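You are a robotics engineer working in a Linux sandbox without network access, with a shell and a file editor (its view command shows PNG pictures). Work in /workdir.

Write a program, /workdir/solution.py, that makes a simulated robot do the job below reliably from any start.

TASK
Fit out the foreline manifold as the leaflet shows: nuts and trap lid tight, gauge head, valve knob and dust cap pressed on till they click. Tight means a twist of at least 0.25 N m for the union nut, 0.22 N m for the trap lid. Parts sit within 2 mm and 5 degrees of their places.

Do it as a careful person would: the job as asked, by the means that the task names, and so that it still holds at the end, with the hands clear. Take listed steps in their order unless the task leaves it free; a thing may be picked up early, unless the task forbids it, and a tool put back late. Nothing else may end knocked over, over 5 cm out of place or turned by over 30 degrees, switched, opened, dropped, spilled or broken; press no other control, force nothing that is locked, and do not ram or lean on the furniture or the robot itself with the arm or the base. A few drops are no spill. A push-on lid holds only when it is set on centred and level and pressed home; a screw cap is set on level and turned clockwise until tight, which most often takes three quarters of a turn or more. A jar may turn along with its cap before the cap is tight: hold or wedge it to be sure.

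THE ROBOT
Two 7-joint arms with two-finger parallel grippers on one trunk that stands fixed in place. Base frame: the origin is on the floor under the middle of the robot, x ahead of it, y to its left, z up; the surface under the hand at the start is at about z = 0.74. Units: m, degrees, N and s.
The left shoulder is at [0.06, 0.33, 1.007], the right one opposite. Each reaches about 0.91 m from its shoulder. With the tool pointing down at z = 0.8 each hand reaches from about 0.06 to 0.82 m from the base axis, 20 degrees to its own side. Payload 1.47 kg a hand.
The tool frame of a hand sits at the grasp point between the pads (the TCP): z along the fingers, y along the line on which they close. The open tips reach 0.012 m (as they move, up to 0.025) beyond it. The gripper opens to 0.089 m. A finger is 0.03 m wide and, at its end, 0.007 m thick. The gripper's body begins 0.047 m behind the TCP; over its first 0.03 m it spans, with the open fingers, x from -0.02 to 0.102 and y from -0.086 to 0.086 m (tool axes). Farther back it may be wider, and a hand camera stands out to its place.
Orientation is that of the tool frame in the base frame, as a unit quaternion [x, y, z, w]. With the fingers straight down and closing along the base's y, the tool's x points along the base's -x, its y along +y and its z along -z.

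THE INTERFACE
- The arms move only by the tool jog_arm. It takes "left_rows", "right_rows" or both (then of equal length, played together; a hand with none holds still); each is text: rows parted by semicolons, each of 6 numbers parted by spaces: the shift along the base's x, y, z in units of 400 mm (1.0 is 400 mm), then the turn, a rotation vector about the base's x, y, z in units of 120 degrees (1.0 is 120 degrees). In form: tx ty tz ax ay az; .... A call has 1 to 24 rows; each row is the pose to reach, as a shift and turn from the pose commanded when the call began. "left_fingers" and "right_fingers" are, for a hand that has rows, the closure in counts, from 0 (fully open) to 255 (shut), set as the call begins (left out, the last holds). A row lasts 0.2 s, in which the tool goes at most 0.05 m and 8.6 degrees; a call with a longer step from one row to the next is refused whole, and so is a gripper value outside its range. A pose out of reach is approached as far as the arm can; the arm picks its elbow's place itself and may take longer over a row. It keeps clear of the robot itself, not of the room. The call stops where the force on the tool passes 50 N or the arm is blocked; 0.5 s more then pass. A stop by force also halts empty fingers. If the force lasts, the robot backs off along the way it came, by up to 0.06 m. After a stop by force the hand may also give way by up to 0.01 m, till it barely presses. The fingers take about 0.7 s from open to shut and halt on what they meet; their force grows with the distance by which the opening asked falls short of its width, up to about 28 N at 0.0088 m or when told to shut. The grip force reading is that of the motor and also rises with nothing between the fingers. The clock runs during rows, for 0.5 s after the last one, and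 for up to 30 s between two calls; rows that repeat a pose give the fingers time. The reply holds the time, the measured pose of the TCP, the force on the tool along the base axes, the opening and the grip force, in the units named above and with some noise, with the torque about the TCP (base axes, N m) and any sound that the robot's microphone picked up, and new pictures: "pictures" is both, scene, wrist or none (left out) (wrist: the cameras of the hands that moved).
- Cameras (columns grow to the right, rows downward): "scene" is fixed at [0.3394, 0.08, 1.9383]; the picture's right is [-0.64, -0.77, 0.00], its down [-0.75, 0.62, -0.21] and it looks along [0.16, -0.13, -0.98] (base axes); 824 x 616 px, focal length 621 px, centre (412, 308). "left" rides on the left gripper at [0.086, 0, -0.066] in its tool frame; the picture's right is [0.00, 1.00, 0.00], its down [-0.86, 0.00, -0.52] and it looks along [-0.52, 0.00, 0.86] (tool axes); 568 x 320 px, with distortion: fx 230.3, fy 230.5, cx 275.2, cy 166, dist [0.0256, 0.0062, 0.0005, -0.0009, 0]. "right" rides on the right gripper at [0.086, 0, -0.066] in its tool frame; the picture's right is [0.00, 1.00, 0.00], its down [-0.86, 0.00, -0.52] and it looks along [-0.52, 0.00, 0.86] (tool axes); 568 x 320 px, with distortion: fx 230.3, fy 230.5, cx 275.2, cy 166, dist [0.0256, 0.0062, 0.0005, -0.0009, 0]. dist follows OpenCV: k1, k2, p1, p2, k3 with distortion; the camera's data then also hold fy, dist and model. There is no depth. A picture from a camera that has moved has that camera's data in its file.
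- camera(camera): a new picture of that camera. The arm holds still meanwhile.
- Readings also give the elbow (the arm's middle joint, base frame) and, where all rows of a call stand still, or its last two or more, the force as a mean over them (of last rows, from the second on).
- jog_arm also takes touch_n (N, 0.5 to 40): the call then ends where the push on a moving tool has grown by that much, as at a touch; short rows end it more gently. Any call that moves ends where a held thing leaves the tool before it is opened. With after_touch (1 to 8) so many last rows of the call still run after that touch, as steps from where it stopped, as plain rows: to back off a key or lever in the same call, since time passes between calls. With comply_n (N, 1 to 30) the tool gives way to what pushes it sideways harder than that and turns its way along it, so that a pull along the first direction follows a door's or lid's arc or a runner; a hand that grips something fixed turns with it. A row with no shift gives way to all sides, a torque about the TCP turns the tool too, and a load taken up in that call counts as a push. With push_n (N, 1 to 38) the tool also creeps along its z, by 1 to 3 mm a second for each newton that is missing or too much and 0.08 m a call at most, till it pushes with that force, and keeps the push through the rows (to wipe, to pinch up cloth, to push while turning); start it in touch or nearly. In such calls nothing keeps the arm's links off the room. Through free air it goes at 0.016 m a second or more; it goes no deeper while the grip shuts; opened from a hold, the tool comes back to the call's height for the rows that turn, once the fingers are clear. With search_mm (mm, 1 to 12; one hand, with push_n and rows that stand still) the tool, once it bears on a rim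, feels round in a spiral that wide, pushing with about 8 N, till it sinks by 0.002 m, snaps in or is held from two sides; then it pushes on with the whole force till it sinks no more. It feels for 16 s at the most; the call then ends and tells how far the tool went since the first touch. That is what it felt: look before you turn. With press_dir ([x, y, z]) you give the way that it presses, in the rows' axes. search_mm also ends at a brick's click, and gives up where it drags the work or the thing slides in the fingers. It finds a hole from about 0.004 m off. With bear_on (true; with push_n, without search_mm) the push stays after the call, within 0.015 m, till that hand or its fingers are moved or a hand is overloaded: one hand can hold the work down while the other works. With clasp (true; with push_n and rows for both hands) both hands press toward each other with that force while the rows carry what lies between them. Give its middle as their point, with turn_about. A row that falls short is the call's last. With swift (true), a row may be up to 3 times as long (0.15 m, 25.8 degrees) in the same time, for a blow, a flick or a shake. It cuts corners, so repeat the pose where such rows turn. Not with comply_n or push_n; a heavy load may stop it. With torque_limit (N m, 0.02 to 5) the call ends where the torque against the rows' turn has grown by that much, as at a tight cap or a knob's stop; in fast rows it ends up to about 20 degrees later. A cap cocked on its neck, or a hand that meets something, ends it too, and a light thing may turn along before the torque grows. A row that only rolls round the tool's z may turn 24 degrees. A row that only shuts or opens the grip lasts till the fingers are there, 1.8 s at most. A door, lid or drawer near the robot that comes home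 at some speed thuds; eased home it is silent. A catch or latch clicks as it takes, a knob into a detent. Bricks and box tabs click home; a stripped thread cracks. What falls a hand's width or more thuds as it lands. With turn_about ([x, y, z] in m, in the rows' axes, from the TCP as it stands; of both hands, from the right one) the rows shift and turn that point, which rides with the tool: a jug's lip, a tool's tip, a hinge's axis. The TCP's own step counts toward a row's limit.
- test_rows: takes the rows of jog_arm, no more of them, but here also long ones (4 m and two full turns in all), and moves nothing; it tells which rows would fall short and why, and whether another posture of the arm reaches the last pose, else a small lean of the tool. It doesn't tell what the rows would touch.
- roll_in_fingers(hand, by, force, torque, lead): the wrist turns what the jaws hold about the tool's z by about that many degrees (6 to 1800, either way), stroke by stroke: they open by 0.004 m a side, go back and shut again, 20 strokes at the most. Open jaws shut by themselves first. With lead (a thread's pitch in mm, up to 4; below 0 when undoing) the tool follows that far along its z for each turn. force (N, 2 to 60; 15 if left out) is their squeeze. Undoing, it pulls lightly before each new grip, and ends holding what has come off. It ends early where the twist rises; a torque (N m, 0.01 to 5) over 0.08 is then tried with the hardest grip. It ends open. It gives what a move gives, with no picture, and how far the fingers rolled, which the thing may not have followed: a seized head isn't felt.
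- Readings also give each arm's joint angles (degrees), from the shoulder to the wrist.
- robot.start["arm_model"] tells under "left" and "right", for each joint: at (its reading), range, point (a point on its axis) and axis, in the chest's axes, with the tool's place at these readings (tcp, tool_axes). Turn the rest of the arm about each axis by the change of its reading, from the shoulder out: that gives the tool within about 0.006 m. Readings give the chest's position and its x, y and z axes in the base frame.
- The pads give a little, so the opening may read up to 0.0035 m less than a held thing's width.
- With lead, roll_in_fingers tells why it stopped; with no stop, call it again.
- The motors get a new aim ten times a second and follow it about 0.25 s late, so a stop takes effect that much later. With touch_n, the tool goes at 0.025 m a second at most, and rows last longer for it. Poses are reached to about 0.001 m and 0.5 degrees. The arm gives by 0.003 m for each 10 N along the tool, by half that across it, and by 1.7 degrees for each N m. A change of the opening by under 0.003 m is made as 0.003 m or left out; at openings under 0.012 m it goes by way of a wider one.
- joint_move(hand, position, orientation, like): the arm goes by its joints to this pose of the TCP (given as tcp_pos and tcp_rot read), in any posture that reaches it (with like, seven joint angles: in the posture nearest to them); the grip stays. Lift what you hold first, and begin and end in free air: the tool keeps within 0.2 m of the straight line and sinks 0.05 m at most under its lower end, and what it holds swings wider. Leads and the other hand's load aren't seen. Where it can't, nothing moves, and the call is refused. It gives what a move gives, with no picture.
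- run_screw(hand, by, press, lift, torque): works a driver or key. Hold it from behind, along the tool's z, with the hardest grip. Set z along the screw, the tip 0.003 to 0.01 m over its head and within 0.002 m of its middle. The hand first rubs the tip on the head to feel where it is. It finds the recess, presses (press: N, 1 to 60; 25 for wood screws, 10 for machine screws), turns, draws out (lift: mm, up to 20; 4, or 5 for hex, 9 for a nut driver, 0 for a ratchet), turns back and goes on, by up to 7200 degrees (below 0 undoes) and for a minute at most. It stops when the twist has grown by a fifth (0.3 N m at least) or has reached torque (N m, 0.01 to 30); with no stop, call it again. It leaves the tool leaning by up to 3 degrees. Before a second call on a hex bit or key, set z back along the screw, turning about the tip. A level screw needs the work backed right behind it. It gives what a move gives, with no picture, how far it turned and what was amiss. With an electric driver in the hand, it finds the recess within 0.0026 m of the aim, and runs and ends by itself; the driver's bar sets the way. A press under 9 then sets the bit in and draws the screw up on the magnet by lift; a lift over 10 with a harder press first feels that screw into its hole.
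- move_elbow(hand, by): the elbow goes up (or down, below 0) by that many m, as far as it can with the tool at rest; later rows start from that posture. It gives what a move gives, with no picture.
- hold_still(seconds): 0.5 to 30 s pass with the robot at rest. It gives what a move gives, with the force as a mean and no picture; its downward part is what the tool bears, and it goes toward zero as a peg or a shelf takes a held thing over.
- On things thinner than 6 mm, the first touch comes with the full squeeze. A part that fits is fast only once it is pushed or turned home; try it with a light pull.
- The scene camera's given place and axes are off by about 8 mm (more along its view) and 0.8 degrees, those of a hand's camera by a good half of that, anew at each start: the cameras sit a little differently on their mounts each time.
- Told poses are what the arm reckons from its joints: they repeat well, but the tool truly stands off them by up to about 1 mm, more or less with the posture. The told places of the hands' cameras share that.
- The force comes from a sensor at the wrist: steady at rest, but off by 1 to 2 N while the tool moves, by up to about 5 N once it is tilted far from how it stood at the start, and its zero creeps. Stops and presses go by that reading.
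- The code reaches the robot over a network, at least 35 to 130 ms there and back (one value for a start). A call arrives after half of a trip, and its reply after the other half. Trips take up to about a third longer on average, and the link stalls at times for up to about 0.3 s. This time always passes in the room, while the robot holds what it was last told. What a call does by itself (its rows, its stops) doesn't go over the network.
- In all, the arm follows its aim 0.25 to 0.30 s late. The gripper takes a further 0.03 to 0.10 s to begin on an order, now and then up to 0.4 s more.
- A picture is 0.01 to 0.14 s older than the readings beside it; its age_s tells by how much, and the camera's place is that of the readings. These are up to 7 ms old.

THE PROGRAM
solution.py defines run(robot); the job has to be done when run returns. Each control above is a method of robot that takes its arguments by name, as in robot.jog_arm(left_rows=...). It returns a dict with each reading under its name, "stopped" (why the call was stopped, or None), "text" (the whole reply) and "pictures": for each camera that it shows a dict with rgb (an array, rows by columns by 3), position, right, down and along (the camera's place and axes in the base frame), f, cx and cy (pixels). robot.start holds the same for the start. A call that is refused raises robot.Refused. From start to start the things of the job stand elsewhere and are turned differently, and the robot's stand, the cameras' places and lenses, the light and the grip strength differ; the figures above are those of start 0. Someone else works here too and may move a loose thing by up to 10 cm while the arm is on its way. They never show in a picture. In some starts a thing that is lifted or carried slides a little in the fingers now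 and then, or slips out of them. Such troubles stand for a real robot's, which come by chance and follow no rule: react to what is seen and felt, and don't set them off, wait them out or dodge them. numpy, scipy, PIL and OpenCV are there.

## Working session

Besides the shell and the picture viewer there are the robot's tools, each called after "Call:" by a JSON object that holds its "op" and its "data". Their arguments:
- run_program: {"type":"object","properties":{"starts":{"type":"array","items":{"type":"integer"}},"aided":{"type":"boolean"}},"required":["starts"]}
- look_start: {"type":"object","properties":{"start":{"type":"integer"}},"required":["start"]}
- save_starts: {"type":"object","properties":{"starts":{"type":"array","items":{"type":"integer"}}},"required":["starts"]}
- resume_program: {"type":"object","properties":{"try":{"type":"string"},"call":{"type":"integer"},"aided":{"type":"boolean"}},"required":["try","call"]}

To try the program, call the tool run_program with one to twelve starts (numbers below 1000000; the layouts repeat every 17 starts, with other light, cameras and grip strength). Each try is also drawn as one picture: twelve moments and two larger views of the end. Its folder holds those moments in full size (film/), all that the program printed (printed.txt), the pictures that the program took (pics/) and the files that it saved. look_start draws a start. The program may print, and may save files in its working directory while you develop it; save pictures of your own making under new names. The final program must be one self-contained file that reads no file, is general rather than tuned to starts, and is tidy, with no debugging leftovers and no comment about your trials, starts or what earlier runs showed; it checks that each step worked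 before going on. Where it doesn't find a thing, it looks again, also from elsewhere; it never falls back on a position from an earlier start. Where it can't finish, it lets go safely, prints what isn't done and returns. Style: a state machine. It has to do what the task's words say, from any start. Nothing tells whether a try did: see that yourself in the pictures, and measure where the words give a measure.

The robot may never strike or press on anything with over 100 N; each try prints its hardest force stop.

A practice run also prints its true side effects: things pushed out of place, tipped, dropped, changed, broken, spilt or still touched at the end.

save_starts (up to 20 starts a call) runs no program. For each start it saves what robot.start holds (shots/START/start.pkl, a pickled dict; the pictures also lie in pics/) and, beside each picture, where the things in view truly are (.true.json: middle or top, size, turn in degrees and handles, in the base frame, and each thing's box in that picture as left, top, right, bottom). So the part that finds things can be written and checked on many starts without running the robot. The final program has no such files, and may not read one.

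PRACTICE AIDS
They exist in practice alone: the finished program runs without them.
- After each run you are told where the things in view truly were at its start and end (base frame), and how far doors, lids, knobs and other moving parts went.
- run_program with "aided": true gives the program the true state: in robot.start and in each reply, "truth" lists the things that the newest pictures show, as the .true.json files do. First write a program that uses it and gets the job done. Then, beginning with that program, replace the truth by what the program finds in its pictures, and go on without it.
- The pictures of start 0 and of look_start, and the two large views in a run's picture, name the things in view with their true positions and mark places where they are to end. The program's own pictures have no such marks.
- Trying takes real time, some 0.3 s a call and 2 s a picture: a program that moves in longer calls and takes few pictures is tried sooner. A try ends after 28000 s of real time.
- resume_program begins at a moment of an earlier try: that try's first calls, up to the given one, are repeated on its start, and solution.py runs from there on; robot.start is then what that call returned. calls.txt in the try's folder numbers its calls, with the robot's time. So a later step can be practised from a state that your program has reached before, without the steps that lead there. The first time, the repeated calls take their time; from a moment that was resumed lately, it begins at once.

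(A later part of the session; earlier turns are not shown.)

```bash
cd /workdir/dev; cat src/a_head.py src/b_shapes.py src/c_view.py
```

```text
"""Fits out the foreline manifold in the order of its leaflet.

Every part is a solid of revolution. One model of each serves to find it in a
picture, to measure it on the bench, in the fingers or on its port, and to keep
the hand clear of it. A state machine takes the parts one at a time.
Lengths are in metres and angles in degrees unless a comment says otherwise.
"""
import itertools
from dataclasses import dataclass, field, replace
from functools import cached_property, lru_cache

import cv2
import numpy as np
from scipy import ndimage
from scipy.optimize import least_squares
from scipy.spatial import ConvexHull
from scipy.spatial.transform import Rotation

MM = 0.001
UP = np.array([0.0, 0.0, 1.0])
BENCH = 0.74


def unit(v):
    v = np.asarray(v, float)
    return v / np.maximum(np.linalg.norm(v, axis=-1, keepdims=True), 1e-12)


def heading(angle):
    return np.array([np.cos(np.radians(angle)), np.sin(np.radians(angle))])


def bearing(v):
    return float(np.degrees(np.arctan2(v[1], v[0])))


def wrap(angle):
    return (angle + 180.0) % 360.0 - 180.0


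def apart(a, b):
    """Level distance between two points."""
    return float(np.hypot(a[0] - b[0], a[1] - b[1]))


# ---------------------------------------------------------------- shapes

# Each finish has two shades: that of faces which look up, and that of the others.
# A shade is a lightness, a warmth and a greenness against the bench top.
FINISHES = {
    "steel": ((0.26, 0.11, 0.01), (-0.25, 0.03, 0.00)),
    "rim": ((0.08, 0.08, 0.00), (-0.47, 0.02, 0.00)),
    "white": ((0.19, 0.20, 0.03), (-0.15, 0.19, 0.03)),
    "slate": ((-0.50, 0.03, 0.00), (-0.75, 0.00, 0.00)),
    "black": ((-0.70, 0.00, 0.00), (-0.78, 0.00, 0.00)),
    "brass": ((0.06, 1.13, 0.43), (-0.32, 1.22, 0.33)),
    "orange": ((-0.19, 1.74, -0.08), (-0.55, 1.13, -0.30)),
    "red": ((-0.24, 1.44, -0.99), (-0.61, 0.81, -0.59)),
    "green": ((-0.30, -0.16, 0.77), (-0.68, -0.11, 0.46)),
    "blue": ((-0.16, -1.50, -0.16), (-0.66, -0.71, -0.21)),
}
SHADES = np.array(list(FINISHES.values())).reshape(-1, 3)


class Shape:
    """A solid of revolution, given by its outline of (radius, height, finish) in mm.

    The outline runs outward along the bottom, up the side and inward over the
    top. Each finish is that of the face which begins at its corner.
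    """
    CELL = 0.25 * MM

    def __init__(self, outline):
        self.corners = np.array([c[:2] for c in outline], float) * MM
        self.finishes = [c[2] for c in outline]
        self.runs = np.roll(self.corners, -1, 0) - self.corners
        self.normals = unit(self.runs[:, ::-1] * [1, -1])
        self.radius, self.height = self.corners.max(0)
        self.wall = self.corners[self.corners[:, 0] > 0.85 * self.radius, 1].max()
        self.real = self.corners[:, 0] + np.roll(self.corners[:, 0], -1) > 0
        cells = np.round(self.corners / self.CELL).astype(np.int32)
        self.solid = np.zeros(cells.max(0)[::-1] + 3, np.uint8)
        cv2.fillPoly(self.solid, [cells + [0, 1]], 1)
        self.solid = cv2.erode(self.solid, np.ones((3, 3), np.uint8))

    @cached_property
    def rests(self):
        """The leans, other than upright, at which it can lie on a level top."""
        weight = self.solid @ np.arange(self.solid.shape[1])
        centre = np.array([0, np.average(np.arange(len(weight)), weights=weight) * self.CELL])
        both = np.concatenate([self.corners, self.corners * [-1, 1]])
        hull, leans = both[ConvexHull(both).vertices], []
        for corner, run in zip(hull, np.roll(hull, -1, 0) - hull):
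            length = np.linalg.norm(run)
            if length > 0.01 and -2 * MM < (centre - corner) @ run / length < length + 2 * MM:
                leans.append(round(bearing(run)) % 360)
        return sorted(lean for lean in leans if 0 < lean <= 180)

    def hides(self, points, eye):
        """Which points (in the shape's frame) it hides from the eye."""
        rays = unit(eye - points)
        nearest = ((UP * self.height / 2 - points) * rays).sum(1)
        span = np.hypot(self.radius, self.height / 2)
        steps = np.maximum(nearest[:, None] + np.arange(-span, span, 0.7 * MM), 0.6 * MM)
        way = points[:, None] + rays[:, None] * steps[..., None]
        col = np.round(np.hypot(way[..., 0], way[..., 1]) / self.CELL).astype(int)
        row = np.round(way[..., 2] / self.CELL).astype(int) + 1
        rows, cols = self.solid.shape
        return self.solid[row.clip(0, rows - 1), col.clip(0, cols - 1)].any(1)

    @staticmethod
    def _swept(section, turn):
        return np.stack([section[..., 0] * np.cos(turn), section[..., 0] * np.sin(turn),
                         section[..., 1] + 0 * turn], -1)

    def faces(self, eye, step, up):
        """Points on the faces that the eye sees, with their shades and apparent areas."""
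        points, areas, finishes, upward = [], [], [], []
        for i in np.flatnonzero(self.real):
            length = np.linalg.norm(self.runs[i])
            bands = max(1, round(length / step))
            for band in range(bands):
                at = self.corners[i] + self.runs[i] * (band + 0.5) / bands
                count = max(3, round(2 * np.pi * at[0] / step))
                turn = (np.arange(count) + 0.5 * band) * 2 * np.pi / count
                ring = self._swept(at, turn)
                facing = (self._swept(self.normals[i], turn) * unit(eye - ring)).sum(1)
                points.append(ring)
                areas.append(facing * length / bands * 2 * np.pi * at[0] / count)
                finishes += [list(FINISHES).index(self.finishes[i])] * count
                upward.append(self._swept(self.normals[i], turn) @ up > 0.5)
        points, areas = np.concatenate(points), np.concatenate(areas)
        shades = 2 * np.array(finishes) + ~np.concatenate(upward)
        keep = np.flatnonzero(areas > 0)
        keep = keep[~self.hides(points[keep], eye)]
        return points[keep], shades[keep], areas[keep]

    def edges(self, eye, step):
        """Points and directions of the creases and outlines that the eye sees."""
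        points, tangents = [], []
        for i, corner in enumerate(self.corners):
            if corner[0] > 0:
                count = max(10, round(2 * np.pi * corner[0] / step))
                turn = np.arange(count) * 2 * np.pi / count
                ring = self._swept(corner, turn)
                before, after = ((self._swept(self.normals[k], turn) * (eye - ring)).sum(1) > 0
                                 for k in (i - 1, i))
                sharp = (self.normals[i - 1] @ self.normals[i] < 0.3
                         or self.finishes[i - 1] != self.finishes[i])
                keep = (before != after) | (before & after & sharp)
                points.append(ring[keep])
                tangents.append(np.stack([-np.sin(turn), np.cos(turn), 0 * turn], 1)[keep])
            if self.runs[i, 1] > 3 * MM and corner[0] < np.hypot(eye[0], eye[1]):
                count = max(1, round(self.runs[i, 1] / step))
                wall = corner + np.outer((np.arange(count) + 0.5) / count, self.runs[i])
                graze = np.arccos(corner[0] / np.hypot(eye[0], eye[1]))
                for side in (-graze, graze):
                    points.append(self._swept(wall, np.arctan2(eye[1], eye[0]) + side))
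                    tangents.append(np.tile(UP, (count, 1)))
        points, tangents = np.concatenate(points), np.concatenate(tangents)
        keep = ~self.hides(points, eye)
        return points[keep], tangents[keep]


def centring_ring(bore, spigot, outside):
    turns = np.radians(np.linspace(-110, 110, 7))
    rubber = [(outside - 3 + 3 * np.cos(t), 5.5 + 3 * np.sin(t), "black") for t in turns]
    return Shape([(bore, 0, "rim"), (spigot, 0, "rim")] + rubber[:-1]
                 + [rubber[-1][:2] + ("rim",), (spigot, 10.6, "rim"), (bore, 10.6, "rim")])


def fitting(finish, *upper):
    return Shape([(0, 3, finish), (13.5, 3, finish), (13.5, 0, finish), (19.8, 0, finish),
                  (19.8, 5.5, finish)] + list(upper))


SHAPES = {
    "drying cartridge": Shape([(0, 0, "orange"), (19.3, 0, "orange"), (19.3, 28.5, "orange"),
                               (6.4, 28.5, "orange"), (6.4, 46.3, "steel"), (0, 46.3, "steel")]),
    "small ring": centring_ring(10.4, 12.8, 17.4),
    "large ring": centring_ring(17.2, 19.5, 24.2),
    "gauge tube": fitting("steel", (11.9, 5.5, "steel"), (11.9, 40.5, "steel"), (7.5, 40.5, "black"),
                          (7.5, 51.3, "black"), (0, 51.3, "black")),
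    "valve housing": fitting("brass", (11.9, 5.5, "brass"), (11.9, 35.5, "brass"),
                             (3.9, 35.5, "brass"), (3.9, 45.7, "steel"), (0, 45.7, "steel")),
    "blanking stopper": fitting("black", (9.8, 5.5, "black"), (9.8, 31, "black"), (0, 31, "black")),
    "hose nozzle": fitting("white", (11.9, 5.5, "white"), (11.9, 29, "white"), (6.7, 29, "white"),
                           (6.7, 51, "white"), (4.2, 51, "slate"), (0, 51, "slate")),
    "union nut": Shape([(22.5, 0, "blue"), (25.9, 0, "blue"), (25.9, 24, "blue"), (14, 24, "blue"),
                        (14, 19, "blue"), (22.5, 19, "blue")]),
    "trap lid": Shape([(0, 21, "steel"), (25.5, 21, "steel"), (25.5, 0, "steel"), (28.8, 0, "steel"),
                       (28.8, 25.5, "steel"), (16.9, 25.5, "steel"), (16.9, 40.3, "steel"),
                       (0, 40.3, "steel")]),
    "gauge head": Shape([(0, 12, "black"), (8.5, 12, "black"), (8.5, 0, "green"), (19.6, 0, "green"),
                         (19.6, 36, "green"), (14.7, 36, "black"), (3.2, 36, "white"),
                         (0, 36, "white")]),
    "valve knob": Shape([(0, 10, "black"), (4.5, 10, "black"), (4.5, 0, "slate"), (17, 0, "slate"),
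                         (17, 15, "slate"), (0, 15, "slate")]),
    "dust cap": Shape([(0, 20, "red"), (7.5, 20, "red"), (7.5, 0, "red"), (10.3, 0, "red"),
                       (10.3, 22.6, "red"), (0, 22.6, "red")]),
    "port": Shape([(0, 0, "steel"), (21.3, 0, "steel"), (21.3, 14.5, "steel"), (13.4, 14.5, "black"),
                   (13.4, 1, "black"), (0, 1, "black")]),
    "trap": Shape([(0, 0, "steel"), (24.3, 0, "steel"), (24.3, 34, "steel"), (20.5, 34, "steel"),
                   (20.5, 1, "steel"), (0, 1, "steel")]),
}


@dataclass(eq=False)
class Body:
    """A shape at a place: the middle of its bottom, and the way that its top points."""
    kind: str
    base: np.ndarray
    axis: np.ndarray = field(default_factory=UP.copy)

    @property
    def shape(self):
        return SHAPES[self.kind]

    @property
    def frame(self):
        across = unit(np.cross([0.36, 0.48, 0.8], self.axis))
        return np.column_stack([across, np.cross(self.axis, across), self.axis])

    @property
    def middle(self):
        return self.base + self.axis * self.shape.height / 2

    @property
    def lean(self):
        return float(np.degrees(np.arccos(np.clip(self.axis[2], -1, 1))))

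    @property
    def upright(self):
        return self.lean < 45

    @property
    def lying(self):
        return 45 <= self.lean < 170

    @property
    def top(self):
        return self.base[2] + self.extent(UP)

    @property
    def foot(self):
        """The point under its middle, at the level of its lowest point."""
        return np.append(self.middle[:2], self.base[2] - self.extent(-UP))

    @property
    def spread(self):
        """How far it reaches from its middle, seen from above."""
        return float(np.hypot(self.shape.radius, self.shape.height / 2 * np.hypot(*self.axis[:2])))

    def extent(self, way):
        """How far it reaches from the middle of its bottom along a direction."""
        along = float(self.axis @ way)
        return float((self.shape.corners @ [np.sqrt(max(0.0, 1 - along ** 2)), along]).max())

    def local(self, points):
        return (points - self.base) @ self.frame

    def moved(self, shift, turn=(0, 0, 0)):
        """A copy, shifted and turned (in radians) about its middle."""
        axis = Rotation.from_rotvec(turn).apply(self.axis)
        return Body(self.kind, self.middle + shift - axis * self.shape.height / 2, axis)

    def hides(self, points, eye):
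        return self.shape.hides(self.local(points), self.local(eye))

    def faces(self, eye, step):
        points, shades, areas = self.shape.faces(self.local(eye), step, UP @ self.frame)
        return points @ self.frame.T + self.base, shades, areas

    def edges(self, eye, step):
        points, tangents = self.shape.edges(self.local(eye), step)
        return points @ self.frame.T + self.base, tangents @ self.frame.T


def resting(kind, spot, lean=0.0, toward=0.0):
    """A part that rests on a spot with its top leaning toward a bearing."""
    height, across = heading(lean)
    body = Body(kind, np.zeros(3), np.append(across * heading(toward), height))
    return body.moved(spot - body.foot)


def settled(body):
    """A part as it comes to rest on the bench when it is let go like this."""
    lean = min([0, *body.shape.rests], key=lambda rest: abs(rest - body.lean))
    return resting(body.kind, np.append(body.middle[:2], BENCH), lean, bearing(body.axis))


@dataclass
class Block:
    """A box between two corners, given in a frame of its own."""
    origin: np.ndarray
    axes: np.ndarray
    low: tuple
    high: tuple

    def hides(self, points, eye):
        start, rays = (eye - self.origin) @ self.axes, (points - eye) @ self.axes
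        enter, leave = 0.0, 1.0
        for k in range(3):
            rate = 1 / np.where(np.abs(rays[..., k]) < 1e-9, 1e-9, rays[..., k])
            one, other = (self.low[k] - start[k]) * rate, (self.high[k] - start[k]) * rate
            enter = np.maximum(enter, np.minimum(one, other))
            leave = np.minimum(leave, np.maximum(one, other))
        return enter < leave

    def skin(self, step):
        """Points all over its surface."""
        lines = [np.linspace(a, b, int((b - a) / step) + 2) for a, b in zip(self.low, self.high)]
        grid = np.stack(np.meshgrid(*lines), -1).reshape(-1, 3)
        outer = ((grid == self.low) | (grid == self.high)).any(1)
        return grid[outer] @ self.axes.T + self.origin


def box_round(body, margin=2 * MM):
    wide = body.shape.radius + margin
    return Block(body.base, body.frame, (-wide, -wide, -margin), (wide, wide, body.shape.height + margin))


def box_between(one, other, half):
    along = unit(other - one)
    return Block(one, Body("port", one, along).frame, (-half, -half, -half),
                 (half, half, np.linalg.norm(other - one) + half))


def tip_reach(opening):
    """How far the finger tips reach beyond the TCP: the fingers swing on 55 mm links."""
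    return float(np.sqrt(0.055 ** 2 - (opening / 2 - 0.009) ** 2) - 0.030)


def finger_blocks(position, axes, opening, margin=0.0):
    pad, tip, blocks = opening / 2, tip_reach(opening), []
    for wide, thick, near, far in ((0.015, 0.008, 0.0, 0.014), (0.015, 0.015, 0.012, 0.044),
                                   (0.018, 0.033, 0.042, 0.062), (0.020, 0.042, 0.059, 0.110)):
        for inner, outer in ((pad, pad + thick), (-pad - thick, -pad)):
            blocks.append(Block(position, axes, (-wide - margin, inner - margin, tip - far),
                                (wide + margin, outer + margin, tip - near + margin)))
    return blocks


@lru_cache(maxsize=None)
def hand_skin(opening):
    """Points on the fingers, the gripper's body, its camera and the wrist, in the tool's frame."""
    here = np.zeros(3), np.eye(3)
    rest = [Block(*here, (-0.038, -0.056, -0.170), (0.038, 0.056, -0.078)),
            Block(*here, (0.060, -0.024, -0.077), (0.102, 0.024, -0.047)),
            Block(*here, (0.030, -0.024, -0.125), (0.120, 0.024, -0.077)),
            Block(*here, (-0.055, -0.055, -0.280), (0.055, 0.055, -0.170))]
    return np.concatenate([block.skin(7 * MM) for block in finger_blocks(*here, opening)]
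                          + [block.skin(14 * MM) for block in rest])


# ---------------------------------------------------------------- pictures

class View:
    """One picture with its camera and the parts of the robot that screen its view.

    The correction is a shift and a turn (in radians) in the camera's own axes.
    """

    def __init__(self, picture, correction=None, screens=()):
        self.rgb = np.asarray(picture["rgb"], np.float32)
        self.size = np.array(self.rgb.shape[1::-1])
        self.told_eye = np.array(picture["position"], float)
        axes = np.column_stack([picture["right"], picture["down"], picture["along"]])
        self.told_axes = Rotation.from_matrix(axes).as_matrix()
        self.focal = np.array([picture["f"], picture.get("fy", picture["f"])], float)
        self.centre = np.array([picture["cx"], picture["cy"]], float) - 0.5
        self.dist = np.array(picture.get("dist", np.zeros(5)), float)
        self.screens = list(screens)
        self.correct(np.zeros(6) if correction is None else correction)

    def correct(self, correction):
        self.eye = self.told_eye + self.told_axes @ correction[:3]
        self.axes = self.told_axes @ Rotation.from_rotvec(correction[3:]).as_matrix()

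    def project(self, points):
        seen = (np.asarray(points) - self.eye) @ self.axes
        depth = np.maximum(seen[..., 2], 1e-3)
        x, y = seen[..., 0] / depth, seen[..., 1] / depth
        k1, k2, p1, p2, k3 = self.dist
        r2 = np.minimum(x * x + y * y, 9.0)
        gain = 1 + r2 * (k1 + r2 * (k2 + r2 * k3))
        bent = [x * gain + 2 * p1 * x * y + p2 * (r2 + 2 * x * x),
                y * gain + p1 * (r2 + 2 * y * y) + 2 * p2 * x * y]
        return np.stack(bent, -1) * self.focal + self.centre

    def on_level(self, pixels, height):
        """Where the rays through these pixels meet a level plane."""
        lens = np.array([[self.focal[0], 0, self.centre[0]], [0, self.focal[1], self.centre[1]], [0, 0, 1]])
        flat = cv2.undistortPoints(pixels.reshape(-1, 1, 2).astype(float), lens, self.dist)[:, 0]
        rays = np.column_stack([flat, np.ones(len(flat))]) @ self.axes.T
        far = (self.eye[2] - height) / np.maximum(-rays[:, 2:], 0.02)
        return (self.eye + rays * far).reshape(*pixels.shape[:-1], 3)

    def inside(self, pixels, margin=2):
        return ((pixels >= margin) & (pixels <= self.size - 1 - margin)).all(-1)

    def pixel_size(self, point):
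        return float(np.linalg.norm(point - self.eye) / self.focal[0])

    def sees(self, points, others=()):
        seen = self.inside(self.project(points))
        for other in [*self.screens, *others]:
            if len(points):
                seen &= ~other.hides(points, self.eye)
        return seen

    def sample(self, pixels, image=None):
        pixels = np.clip(pixels, -9, 9999).astype(np.float32)
        return cv2.remap(self.rgb if image is None else image, pixels[..., 0], pixels[..., 1],
                         cv2.INTER_LINEAR, borderMode=cv2.BORDER_REPLICATE)


class Outline:
    """The edges of a body in a view, with the picture's contrast across each of them."""
    STEP = 0.25

    def __init__(self, view, body, others, reach):
        points, tangents = body.edges(view.eye, max(1.5 * view.pixel_size(body.middle), 0.9 * MM))
        keep = view.sees(points, others) & (points[:, 2] > BENCH - MM)
        self.view, self.points = view, points[keep]
        self.share = keep.mean()
        if keep.sum() < 12:
            self.share = 0.0
            return
        self.pixels = view.project(self.points)
        along = unit(view.project(self.points + tangents[keep] * 0.1 * MM) - self.pixels)
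        self.normals = along[:, ::-1] * [1, -1]
        count = int((reach + 1.5) / self.STEP)
        self.offsets = np.arange(-count, count + 1) * self.STEP
        across = self.pixels[:, None] + self.normals[:, None] * self.offsets[:, None]
        colours = sum(view.sample(across + along[:, None] * k) for k in (-0.8, 0, 0.8)) / 3
        slope = ndimage.gaussian_filter1d(colours, 0.6 / self.STEP, axis=1, order=1) / self.STEP
        level = ndimage.gaussian_filter1d(colours.mean(2), 1.5 / self.STEP, axis=1) + 60
        contrast = np.linalg.norm(slope, axis=2) / level
        self.strength = contrast / (contrast + 0.12)
        self.contrast = contrast

    def motion(self, shifts):
        """How far each edge point moves across its edge, in pixels, for shifts of the points."""
        return ((self.view.project(self.points + shifts) - self.pixels) * self.normals).sum(-1)

    def support(self, offsets):
        index = np.round((offsets - self.offsets[0]) / self.STEP).astype(int)
        return self.strength[np.arange(len(self.points)), index.clip(0, len(self.offsets) - 1)]

    def peaks(self, window):
        """For each point: the offset of the picture's edge next to it, and that edge's strength."""
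        c = self.contrast
        crest = np.zeros(c.shape, bool)
        crest[:, 1:-1] = (c[:, 1:-1] >= c[:, :-2]) & (c[:, 1:-1] > c[:, 2:])
        worth = crest * self.strength * np.exp(-0.5 * (self.offsets / window) ** 2)
        rows, best = np.arange(len(c)), worth.argmax(1).clip(1, c.shape[1] - 2)
        low, top, high = (c[rows, best + k] for k in (-1, 0, 1))
        fine = 0.5 * (low - high) / np.minimum(low - 2 * top + high, -1e-9)
        return (self.offsets[best] + fine.clip(-1, 1) * self.STEP,
                self.strength[rows, best] * crest[rows, best])


LEVEL = np.array([[1.0, 0, 0, 0, 0, 0], [0, 1.0, 0, 0, 0, 0]])


def fit_edges(view, body, freedoms, search=0.0, others=()):
    """Moves a body until its edges lie on the picture's; returns it with the quality of the fit.

    Each row of freedoms is a shift and a turn by which the body may well be off.
    The first two are also searched through, as far as `search`.
    """
    pixel = view.pixel_size(body.middle)
    if search:
        outline = Outline(view, body, others, 1.5 * search / pixel)
        if outline.share < 0.15:
            return body, 0.0
        ways = unit(freedoms[:2, :3])
        rates = np.array([outline.motion(way * 0.1 * MM) / (0.1 * MM) for way in ways])
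        line = np.arange(-search, search + 1e-9, max(0.5 * pixel, search / 25))
        grid = np.array([p for p in itertools.product(line, line) if np.hypot(*p) <= search])
        body = body.moved(grid[outline.support(grid @ rates).mean(1).argmax()] @ ways)
    start, amounts = body, np.zeros(len(freedoms))
    for window in (1.5, 1.2, 0.9, 0.9):
        outline = Outline(view, body, others, 3.0)
        if outline.share < 0.15:
            return body, 0.0
        offsets, strengths = outline.peaks(window)
        arms = outline.points - body.middle
        rates = np.column_stack([outline.motion(0.01 * (f[:3] + np.cross(f[3:], arms))) / 0.01
                                 for f in freedoms])
        step = np.zeros(len(freedoms))
        for _ in range(4):
            misses = (offsets - rates @ step) / (0.6 * window)
            weights = strengths ** 2 / (1 + misses ** 2) ** 2
            step = np.linalg.solve(rates.T @ (rates * weights[:, None]) + np.eye(len(step)),
                                   rates.T @ (weights * offsets) - amounts)
        amounts += step
        change = amounts @ freedoms
        body = start.moved(change[:3], change[3:])
    return body, float(np.mean(strengths * (np.abs(offsets - rates @ step) < 0.9)))
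```

```bash
cd /workdir/dev; cat src/d_find.py
```

```text
# ---------------------------------------------------------------- the manifold and its leaflet

PORTS = {"trap": 0.162, "gauge": 0.080, "vent": 0.0, "spare": -0.080, "pump": -0.160}
SMALL_PORTS = ("gauge", "vent", "spare", "pump")
DECK = 0.035
RIM = DECK + SHAPES["port"].height


def level_axes(angle):
    return Rotation.from_euler("z", angle, degrees=True).as_matrix()


def disc_grid(middle, radius, step):
    line = np.arange(-round(radius / step), round(radius / step) + 1) * step
    grid = np.stack(np.meshgrid(line, line, [0.0]), -1).reshape(-1, 3)
    return middle + grid[np.linalg.norm(grid, axis=1) <= radius + 1e-9]


def circle(radius, count):
    return np.array([[*heading(a), 0.0] for a in np.arange(count) * 360 / count]) * radius


@dataclass
class Manifold:
    """Its frame stands on the bench under the vent port, with y toward the trap."""
    origin: np.ndarray
    angle: float

    def at(self, x, y, z):
        return self.origin + level_axes(self.angle) @ [x, y, z]

    def socket(self, port):
        return Body("trap" if port == "trap" else "port", self.at(0, PORTS[port], DECK))

    def blocks(self):
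        frame = self.origin, level_axes(self.angle)
        return [Block(*frame, (-0.030, -0.192, 0), (0.030, 0.194, DECK + MM)),
                Block(*frame, (-0.020, -0.215, 0), (0.020, 0.217, 0.007))]


def find_manifold(view, near=None):
    """Finds the row of four dark bores in bright rims; returns it with the contrast of its bores."""
    step = 2.5 * MM
    if near is None:
        middle, span, angles, unseen = (0.55, 0.0), (0.4, 0.95), np.arange(-21, 22, 1.5), 0.0
    else:
        middle, span, angles, unseen = near.origin, (0.08, 0.3), [near.angle], 0.4
    xs, ys = (middle[k] + np.arange(-span[k], span[k], step) for k in (0, 1))
    plane = np.stack(np.meshgrid(xs, ys, [BENCH + RIM], indexing="ij"), -1)[:, :, 0]
    light, seen = view.sample(view.project(plane)).mean(2) + 15, view.sees(plane)
    if not seen.any():
        return near, 0.0
    radius = np.hypot(*np.mgrid[-9:10, -9:10]) * step
    inner, outer = (ring / ring.sum() for ring in (radius < 0.011, np.abs(radius - 0.0175) < 0.002))
    rim = cv2.filter2D(np.log(np.minimum(light, np.median(light[seen]))), -1, outer)
    bore = np.where(ndimage.minimum_filter(seen, 11), rim - np.log(cv2.filter2D(light, -1, inner)), unseen)
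    too_far = near is not None and np.linalg.norm(plane - near.origin - UP * RIM, axis=2) > 0.039
    best, manifold = 0.0, near
    for angle in angles:
        dx, dy = heading(angle + 90) / step
        row = [cv2.warpAffine(bore, np.float32([[1, 0, -y * dy], [0, 1, -y * dx]]), bore.shape[::-1])
               for y in [PORTS[port] for port in SMALL_PORTS] + [PORTS["pump"] - 0.08]]
        score = np.tensordot([0.45, 0.25, 0.2, 0.1], np.sort(row[:4], 0), 1)
        score -= 0.7 * np.maximum(row[4] - 0.4, 0) + 9 * too_far
        at = np.unravel_index(score.argmax(), score.shape)
        if score[at] > best:
            best, manifold = float(score[at]), Manifold(plane[at] - UP * RIM, float(angle))
    return manifold, best


@dataclass
class Leaflet:
    """Its frame stands at the middle of its foot, with x pointing behind it."""
    origin: np.ndarray
    angle: float
    HALF, LENGTH, LEAN = 0.21, 0.30, 30.0

    @property
    def axes(self):
        return Rotation.from_euler("yz", [self.LEAN, self.angle], degrees=True).as_matrix()

    def blocks(self):
        wide = self.HALF + 0.006
        return [Block(self.origin, self.axes, (-0.006, -wide, -0.006), (0.01, wide, self.LENGTH + 0.01)),
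                Block(self.origin, level_axes(self.angle), (-0.004, -wide, 0), (0.4, wide, 0.01))]


def find_leaflet(views, manifold):
    """Finds the warm white sheet behind the manifold by its foot and its sides."""
    foot = [(0, y, 0, 0, 0, 1) for y in np.linspace(-0.2, 0.2, 21)]
    sides = [(0, -s * Leaflet.HALF, z, 0, s, 0) for s in (1, -1) for z in np.linspace(0.01, 0.15, 8)]
    border, inward = np.split(np.array(foot + sides), 2, 1)
    warmth = []
    for view in views:
        tone = np.log(cv2.GaussianBlur(view.rgb, (0, 0), 1.0) + 10)
        warmth.append(tone[..., 0] - tone[..., 2] + 0.3 * tone.mean(2))
    best = Leaflet(manifold.at(0.18, 0, 0), manifold.angle)
    for span, step, turns in ((0.16, 0.005, np.arange(-15, 16, 1.5)), (0.006, 0.002, [-1, 0, 1])):
        places, found = disc_grid(best.origin, span, step), []
        places = places[np.abs((places - manifold.origin) @ level_axes(manifold.angle)[:, 0] - 0.18) < 0.07]
        for angle in np.add(best.angle, turns):
            axes, score = Leaflet(best.origin, angle).axes, 0.0
            for view, image in zip(views, warmth):
                paper, bench = (places[:, None] + (border + inward * k) @ axes.T for k in (0.005, -0.007))
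                inner, outer = view.project(paper), view.project(bench)
                contrast = np.tanh((view.sample(inner, image) - view.sample(outer, image)) / 0.16)
                score = score + (contrast * view.inside(inner)).mean(1)
            found.append((score.max(), Leaflet(places[score.argmax()], float(angle))))
        best = max(found, key=lambda pair: pair[0])[1]
    return best


# ---------------------------------------------------------------- finding loose parts by their colours

USUAL_MATCH = {"drying cartridge": 0.92, "small ring": 0.84, "large ring": 0.84, "gauge tube": 0.72,
               "valve housing": 0.89, "blanking stopper": 0.94, "hose nozzle": 0.74, "union nut": 0.91,
               "trap lid": 0.76, "gauge head": 0.91, "valve knob": 0.95, "dust cap": 0.94}
SHINY = ("gauge tube", "hose nozzle", "trap lid")
REVERSIBLE = ("small ring", "large ring")
CLOSE_PIXEL = 1.3 * MM


def tones(rgb, bench):
    """Lightness, warmth and greenness against the bench's own colour."""
    red, green, blue = np.moveaxis((rgb + 5) / (bench + 5) - 1, -1, 0)
    return np.stack([(red + green + blue) / 3, 2 * (red - blue), 3 * green - 1.5 * (red + blue)], -1)


def pattern(body, eye):
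    """Points on a body and on the bench round it, with their expected tones and apparent areas."""
    step = (body.shape.radius + 10 * MM) / 8
    points, shades, areas = body.faces(eye, step)
    floor = disc_grid(body.foot, body.spread + 14 * MM, 1.3 * step)
    floor = floor[~body.hides(floor, eye)]
    if body.lying:
        gap = np.linalg.norm((floor[:, None] - points)[..., :2], axis=2).min(1) / MM - 1
    else:
        gap = (np.hypot(*(floor - body.middle)[:, :2].T) - body.spread) / MM
    out, wall = np.maximum(gap, 0), (body.shape.wall if body.upright else body.shape.radius) / MM
    shadow = np.where(gap < -4, -0.72, -0.55) * wall / (wall + 6 + 2 * out + 0.6 * out ** 2)
    return (np.concatenate([points, floor]), np.concatenate([SHADES[shades], np.outer(shadow, [1, 0, 0])]),
            np.concatenate([areas, (1.3 * step) ** 2 * unit(eye - floor)[:, 2]]), len(points))


@lru_cache(maxsize=None)
def resting_pattern(kind, lean, toward, elevation):
    """The pattern of a part that rests on the origin, as seen from that high over the x axis."""
    across, height = heading(elevation)
    return pattern(resting(kind, np.zeros(3), lean, toward), np.array([across, 0, height]) * 0.3)


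@dataclass(eq=False)
class Sighting:
    """A part as a picture showed it. Its colours and its edges each match it from 0 to 1."""
    body: Body
    colours: float
    edges: float
    share: float
    expected: bool = False

    @property
    def worth(self):
        return self.colours + 0.4 * self.edges

    @property
    def convincing(self):
        if self.expected:
            return self.share > 0.3 and self.colours > 0.5 and self.edges > 0.28
        return self.share > 0.5 and self.worth > 0.85 and self.edges > (0.33 if self.body.upright else 0.27)


def touching(one, other):
    return apart(one.middle, other.middle) < 0.85 * sum(
        min(body.spread, body.shape.radius) for body in (one, other))


class Bench:
    """A view of the bench: which pixels show it, and their tones against its bare top."""

    def __init__(self, view, zone, blocks):
        self.view, self.blocks, size = view, blocks, tuple(view.size)
        small = cv2.resize(view.rgb, tuple(view.size // 2), interpolation=cv2.INTER_AREA)
        pixels = np.stack(np.meshgrid(*(np.arange(n) * 2 + 0.5 for n in view.size // 2)), -1)
        floor = view.on_level(pixels, BENCH)
        shown = np.linalg.norm(floor - view.eye, axis=2) < 4 * MM * view.focal[0]
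        for block in [*view.screens, *blocks]:
            shown[shown] = ~block.hides(floor[shown], view.eye)
        bare = shown & zone(floor)
        top = np.median(small[bare], 0) if bare.any() else np.full(3, 150.0)
        blur = 0.005 * view.focal[0] / (view.eye[2] - BENCH)
        for spread in (0.28, 0.2, 0.16):
            like = bare * np.exp(-(tones(small, top) ** 2).sum(2) / spread ** 2)
            sums = cv2.resize(np.dstack([small * like[..., None], like]), tuple(view.size // 8),
                              interpolation=cv2.INTER_AREA)
            sums = cv2.resize(cv2.GaussianBlur(sums, (0, 0), blur), small.shape[1::-1])
            top = (sums[..., :3] + 0.01 * top) / (sums[..., 3:] + 0.01)
        shown = cv2.resize(shown.astype(np.uint8), size, interpolation=cv2.INTER_NEAREST)
        self.shown = np.pad(shown, 1)
        self.tones = np.pad(tones(cv2.GaussianBlur(view.rgb, (0, 0), 0.55), cv2.resize(top, size)),
                            ((1, 1), (1, 1), (0, 0))).astype(np.float32)

    def cells(self, points):
        pixels = np.round(self.view.project(points)).clip(-1, self.view.size).astype(int) + 1
        return pixels[..., 1], pixels[..., 0]

    def match(self, points, expected, areas, count):
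        """How much of what shows at these points the expected tones explain, and the share on show."""
        cells = self.cells(points)
        weights, seen = self.shown[cells] * areas, self.tones[cells]
        share = weights[..., :count].sum(-1) / areas[:count].sum()
        both = (np.einsum("...k,...k", seen, expected) * weights).sum(-1)
        model = weights @ (expected ** 2).sum(1) + 1e-12
        picture = ((np.einsum("...k,...k", seen, seen) + 0.003) * weights).sum(-1) + 1e-12
        gain = (both / model).clip(0.7, 1.35)
        return (2 * gain * both - gain ** 2 * model) / picture * np.minimum(1, 0.25 + share), share

    def match_resting(self, kind, places, lean=0, toward=0):
        """The match of a part at many places; its top leans by `toward` from the way to the camera."""
        sight = self.view.eye - places - UP * SHAPES[kind].height / 2
        across = np.hypot(sight[:, 0], sight[:, 1])
        elevations = np.round(np.degrees(np.arctan2(sight[:, 2], across)) / 8) * 8
        way = sight * [1, 1, 0] / np.maximum(across, 1e-6)[:, None]
        frames = np.stack([way, np.cross(UP, way), np.broadcast_to(UP, way.shape)], 1)
        colours = np.zeros(len(places))
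        for elevation in np.unique(elevations):
            some = elevations == elevation
            points, *rest = resting_pattern(kind, lean, toward, elevation)
            colours[some] = self.match(places[some, None] + points @ frames[some], *rest)[0]
        return colours / USUAL_MATCH[kind]

    def share_shown(self, body):
        return float(self.match(*pattern(body, self.view.eye))[1])

    def likeness(self, body, colours):
        """Shiny parts mirror the hand when it is near, so their colours then count for less."""
        near = self.view.pixel_size(body.middle) < CLOSE_PIXEL
        return 0.52 + 0.48 * max(colours, 0) if near and body.kind in SHINY else colours

    def odd_places(self, places):
        """Those of the places over which something else than the bench shows."""
        odd = (self.shown > 0) & ((np.linalg.norm(self.tones, axis=2) > 0.22) | (self.tones[..., 0] > 0.09))
        probes = np.concatenate([circle(r, 6) + UP * z for r, z in ((0.005, 0.02), (0.014, 0.008))])
        rim = self.cells(places[:, None] + circle(0.05, 12))
        return places[(odd[self.cells(places[:, None] + probes)].sum(1) >= 5) & (odd[rim].sum(1) < 9)]

    def strike_out(self, body):
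        pixels = self.view.project(body.edges(self.view.eye, 3 * MM)[0]) + 1
        mask = np.zeros(self.shown.shape, np.uint8)
        cv2.fillConvexPoly(mask, cv2.convexHull(np.round(pixels).astype(np.int32)), 1)
        self.shown[cv2.dilate(mask, np.ones((5, 5), np.uint8)) > 0] = 0

    def sighting(self, body, found=(), expected=False):
        """What the picture makes of a part that is thought to rest about there."""
        others = [s.body for s in found if apart(s.body.base, body.base) < 0.09]
        others += [block for block in self.blocks if block.hides(disc_grid(body.foot, 0.04, 0.02),
                                                                 self.view.eye).any()]
        freedoms, starts = LEVEL * 2 * MM, [body]
        if body.lying:
            freedoms = np.concatenate([freedoms, [[0, 0, 0, 0, 0, 0.1]]])
            starts = [body.moved(0, UP * turn) for turn in (-0.2, -0.1, 0, 0.1, 0.2)]
        body, edges = max((fit_edges(self.view, start, freedoms, (7 if expected else 4) * MM, others)
                           for start in starts), key=lambda fit: fit[1])
        colours, share = self.match(*pattern(body, self.view.eye))
        return Sighting(body, self.likeness(body, float(colours) / USUAL_MATCH[body.kind]), edges,
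                        float(share), expected)

    def guesses(self, places, kind, lean):
        """The likeliest ways in which a part rests on these places at a lean, each with its likeness."""
        turns = range(0, 360, 20) if lean % 180 else [0]
        colours, found = np.array([self.match_resting(kind, places, lean, turn) for turn in turns]), []
        while len(found) < (4 if lean else 12) and colours.max() > 0.3:
            way, best = np.unravel_index(colours.argmax(), colours.shape)
            near = disc_grid(places[best], 3 * MM, MM)
            for turn in {turns[way], turns[(way + len(turns) // 2) % len(turns)]}:
                fine = self.match_resting(kind, near, lean, turn)
                body = resting(kind, near[fine.argmax()], lean, turn + bearing(self.view.eye - places[best]))
                found.append((self.likeness(body, fine.max()), body))
            colours[:, np.linalg.norm(places - places[best], axis=1) < 0.025] = 0
        return found

    def parts(self, places, kinds, upset=(), known=()):
        """The parts that rest on these places, the plainest first.

        Only the upset kinds are also sought lying or upside down. The known parts are expected.
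        """
        places, found = self.odd_places(places), []
        guesses = [(self.sighting(body, expected=True).colours, body) for body in known]
        for kind in kinds if len(places) else ():
            for lean in [0] + SHAPES[kind].rests * (kind in upset and kind not in REVERSIBLE):
                guesses += self.guesses(places, kind, lean)
        guesses = sorted((guess for guess in guesses if guess[0] > 0.5), key=lambda guess: -guess[0])
        while guesses:
            plainest, first = guesses[0]
            rivals = [self.sighting(body, found, body in known) for score, body in guesses
                      if touching(body, first) and (score > plainest - 0.2 or body in known)]
            rivals, guesses = [rival for rival in rivals if rival.convincing], guesses[1:]
            if rivals:
                best = max(rivals, key=lambda rival: rival.worth + 0.04 * rival.expected)
                found.append(best)
                self.strike_out(best.body)
                guesses = [guess for guess in guesses if not touching(guess[1], best.body)]
        return found
```

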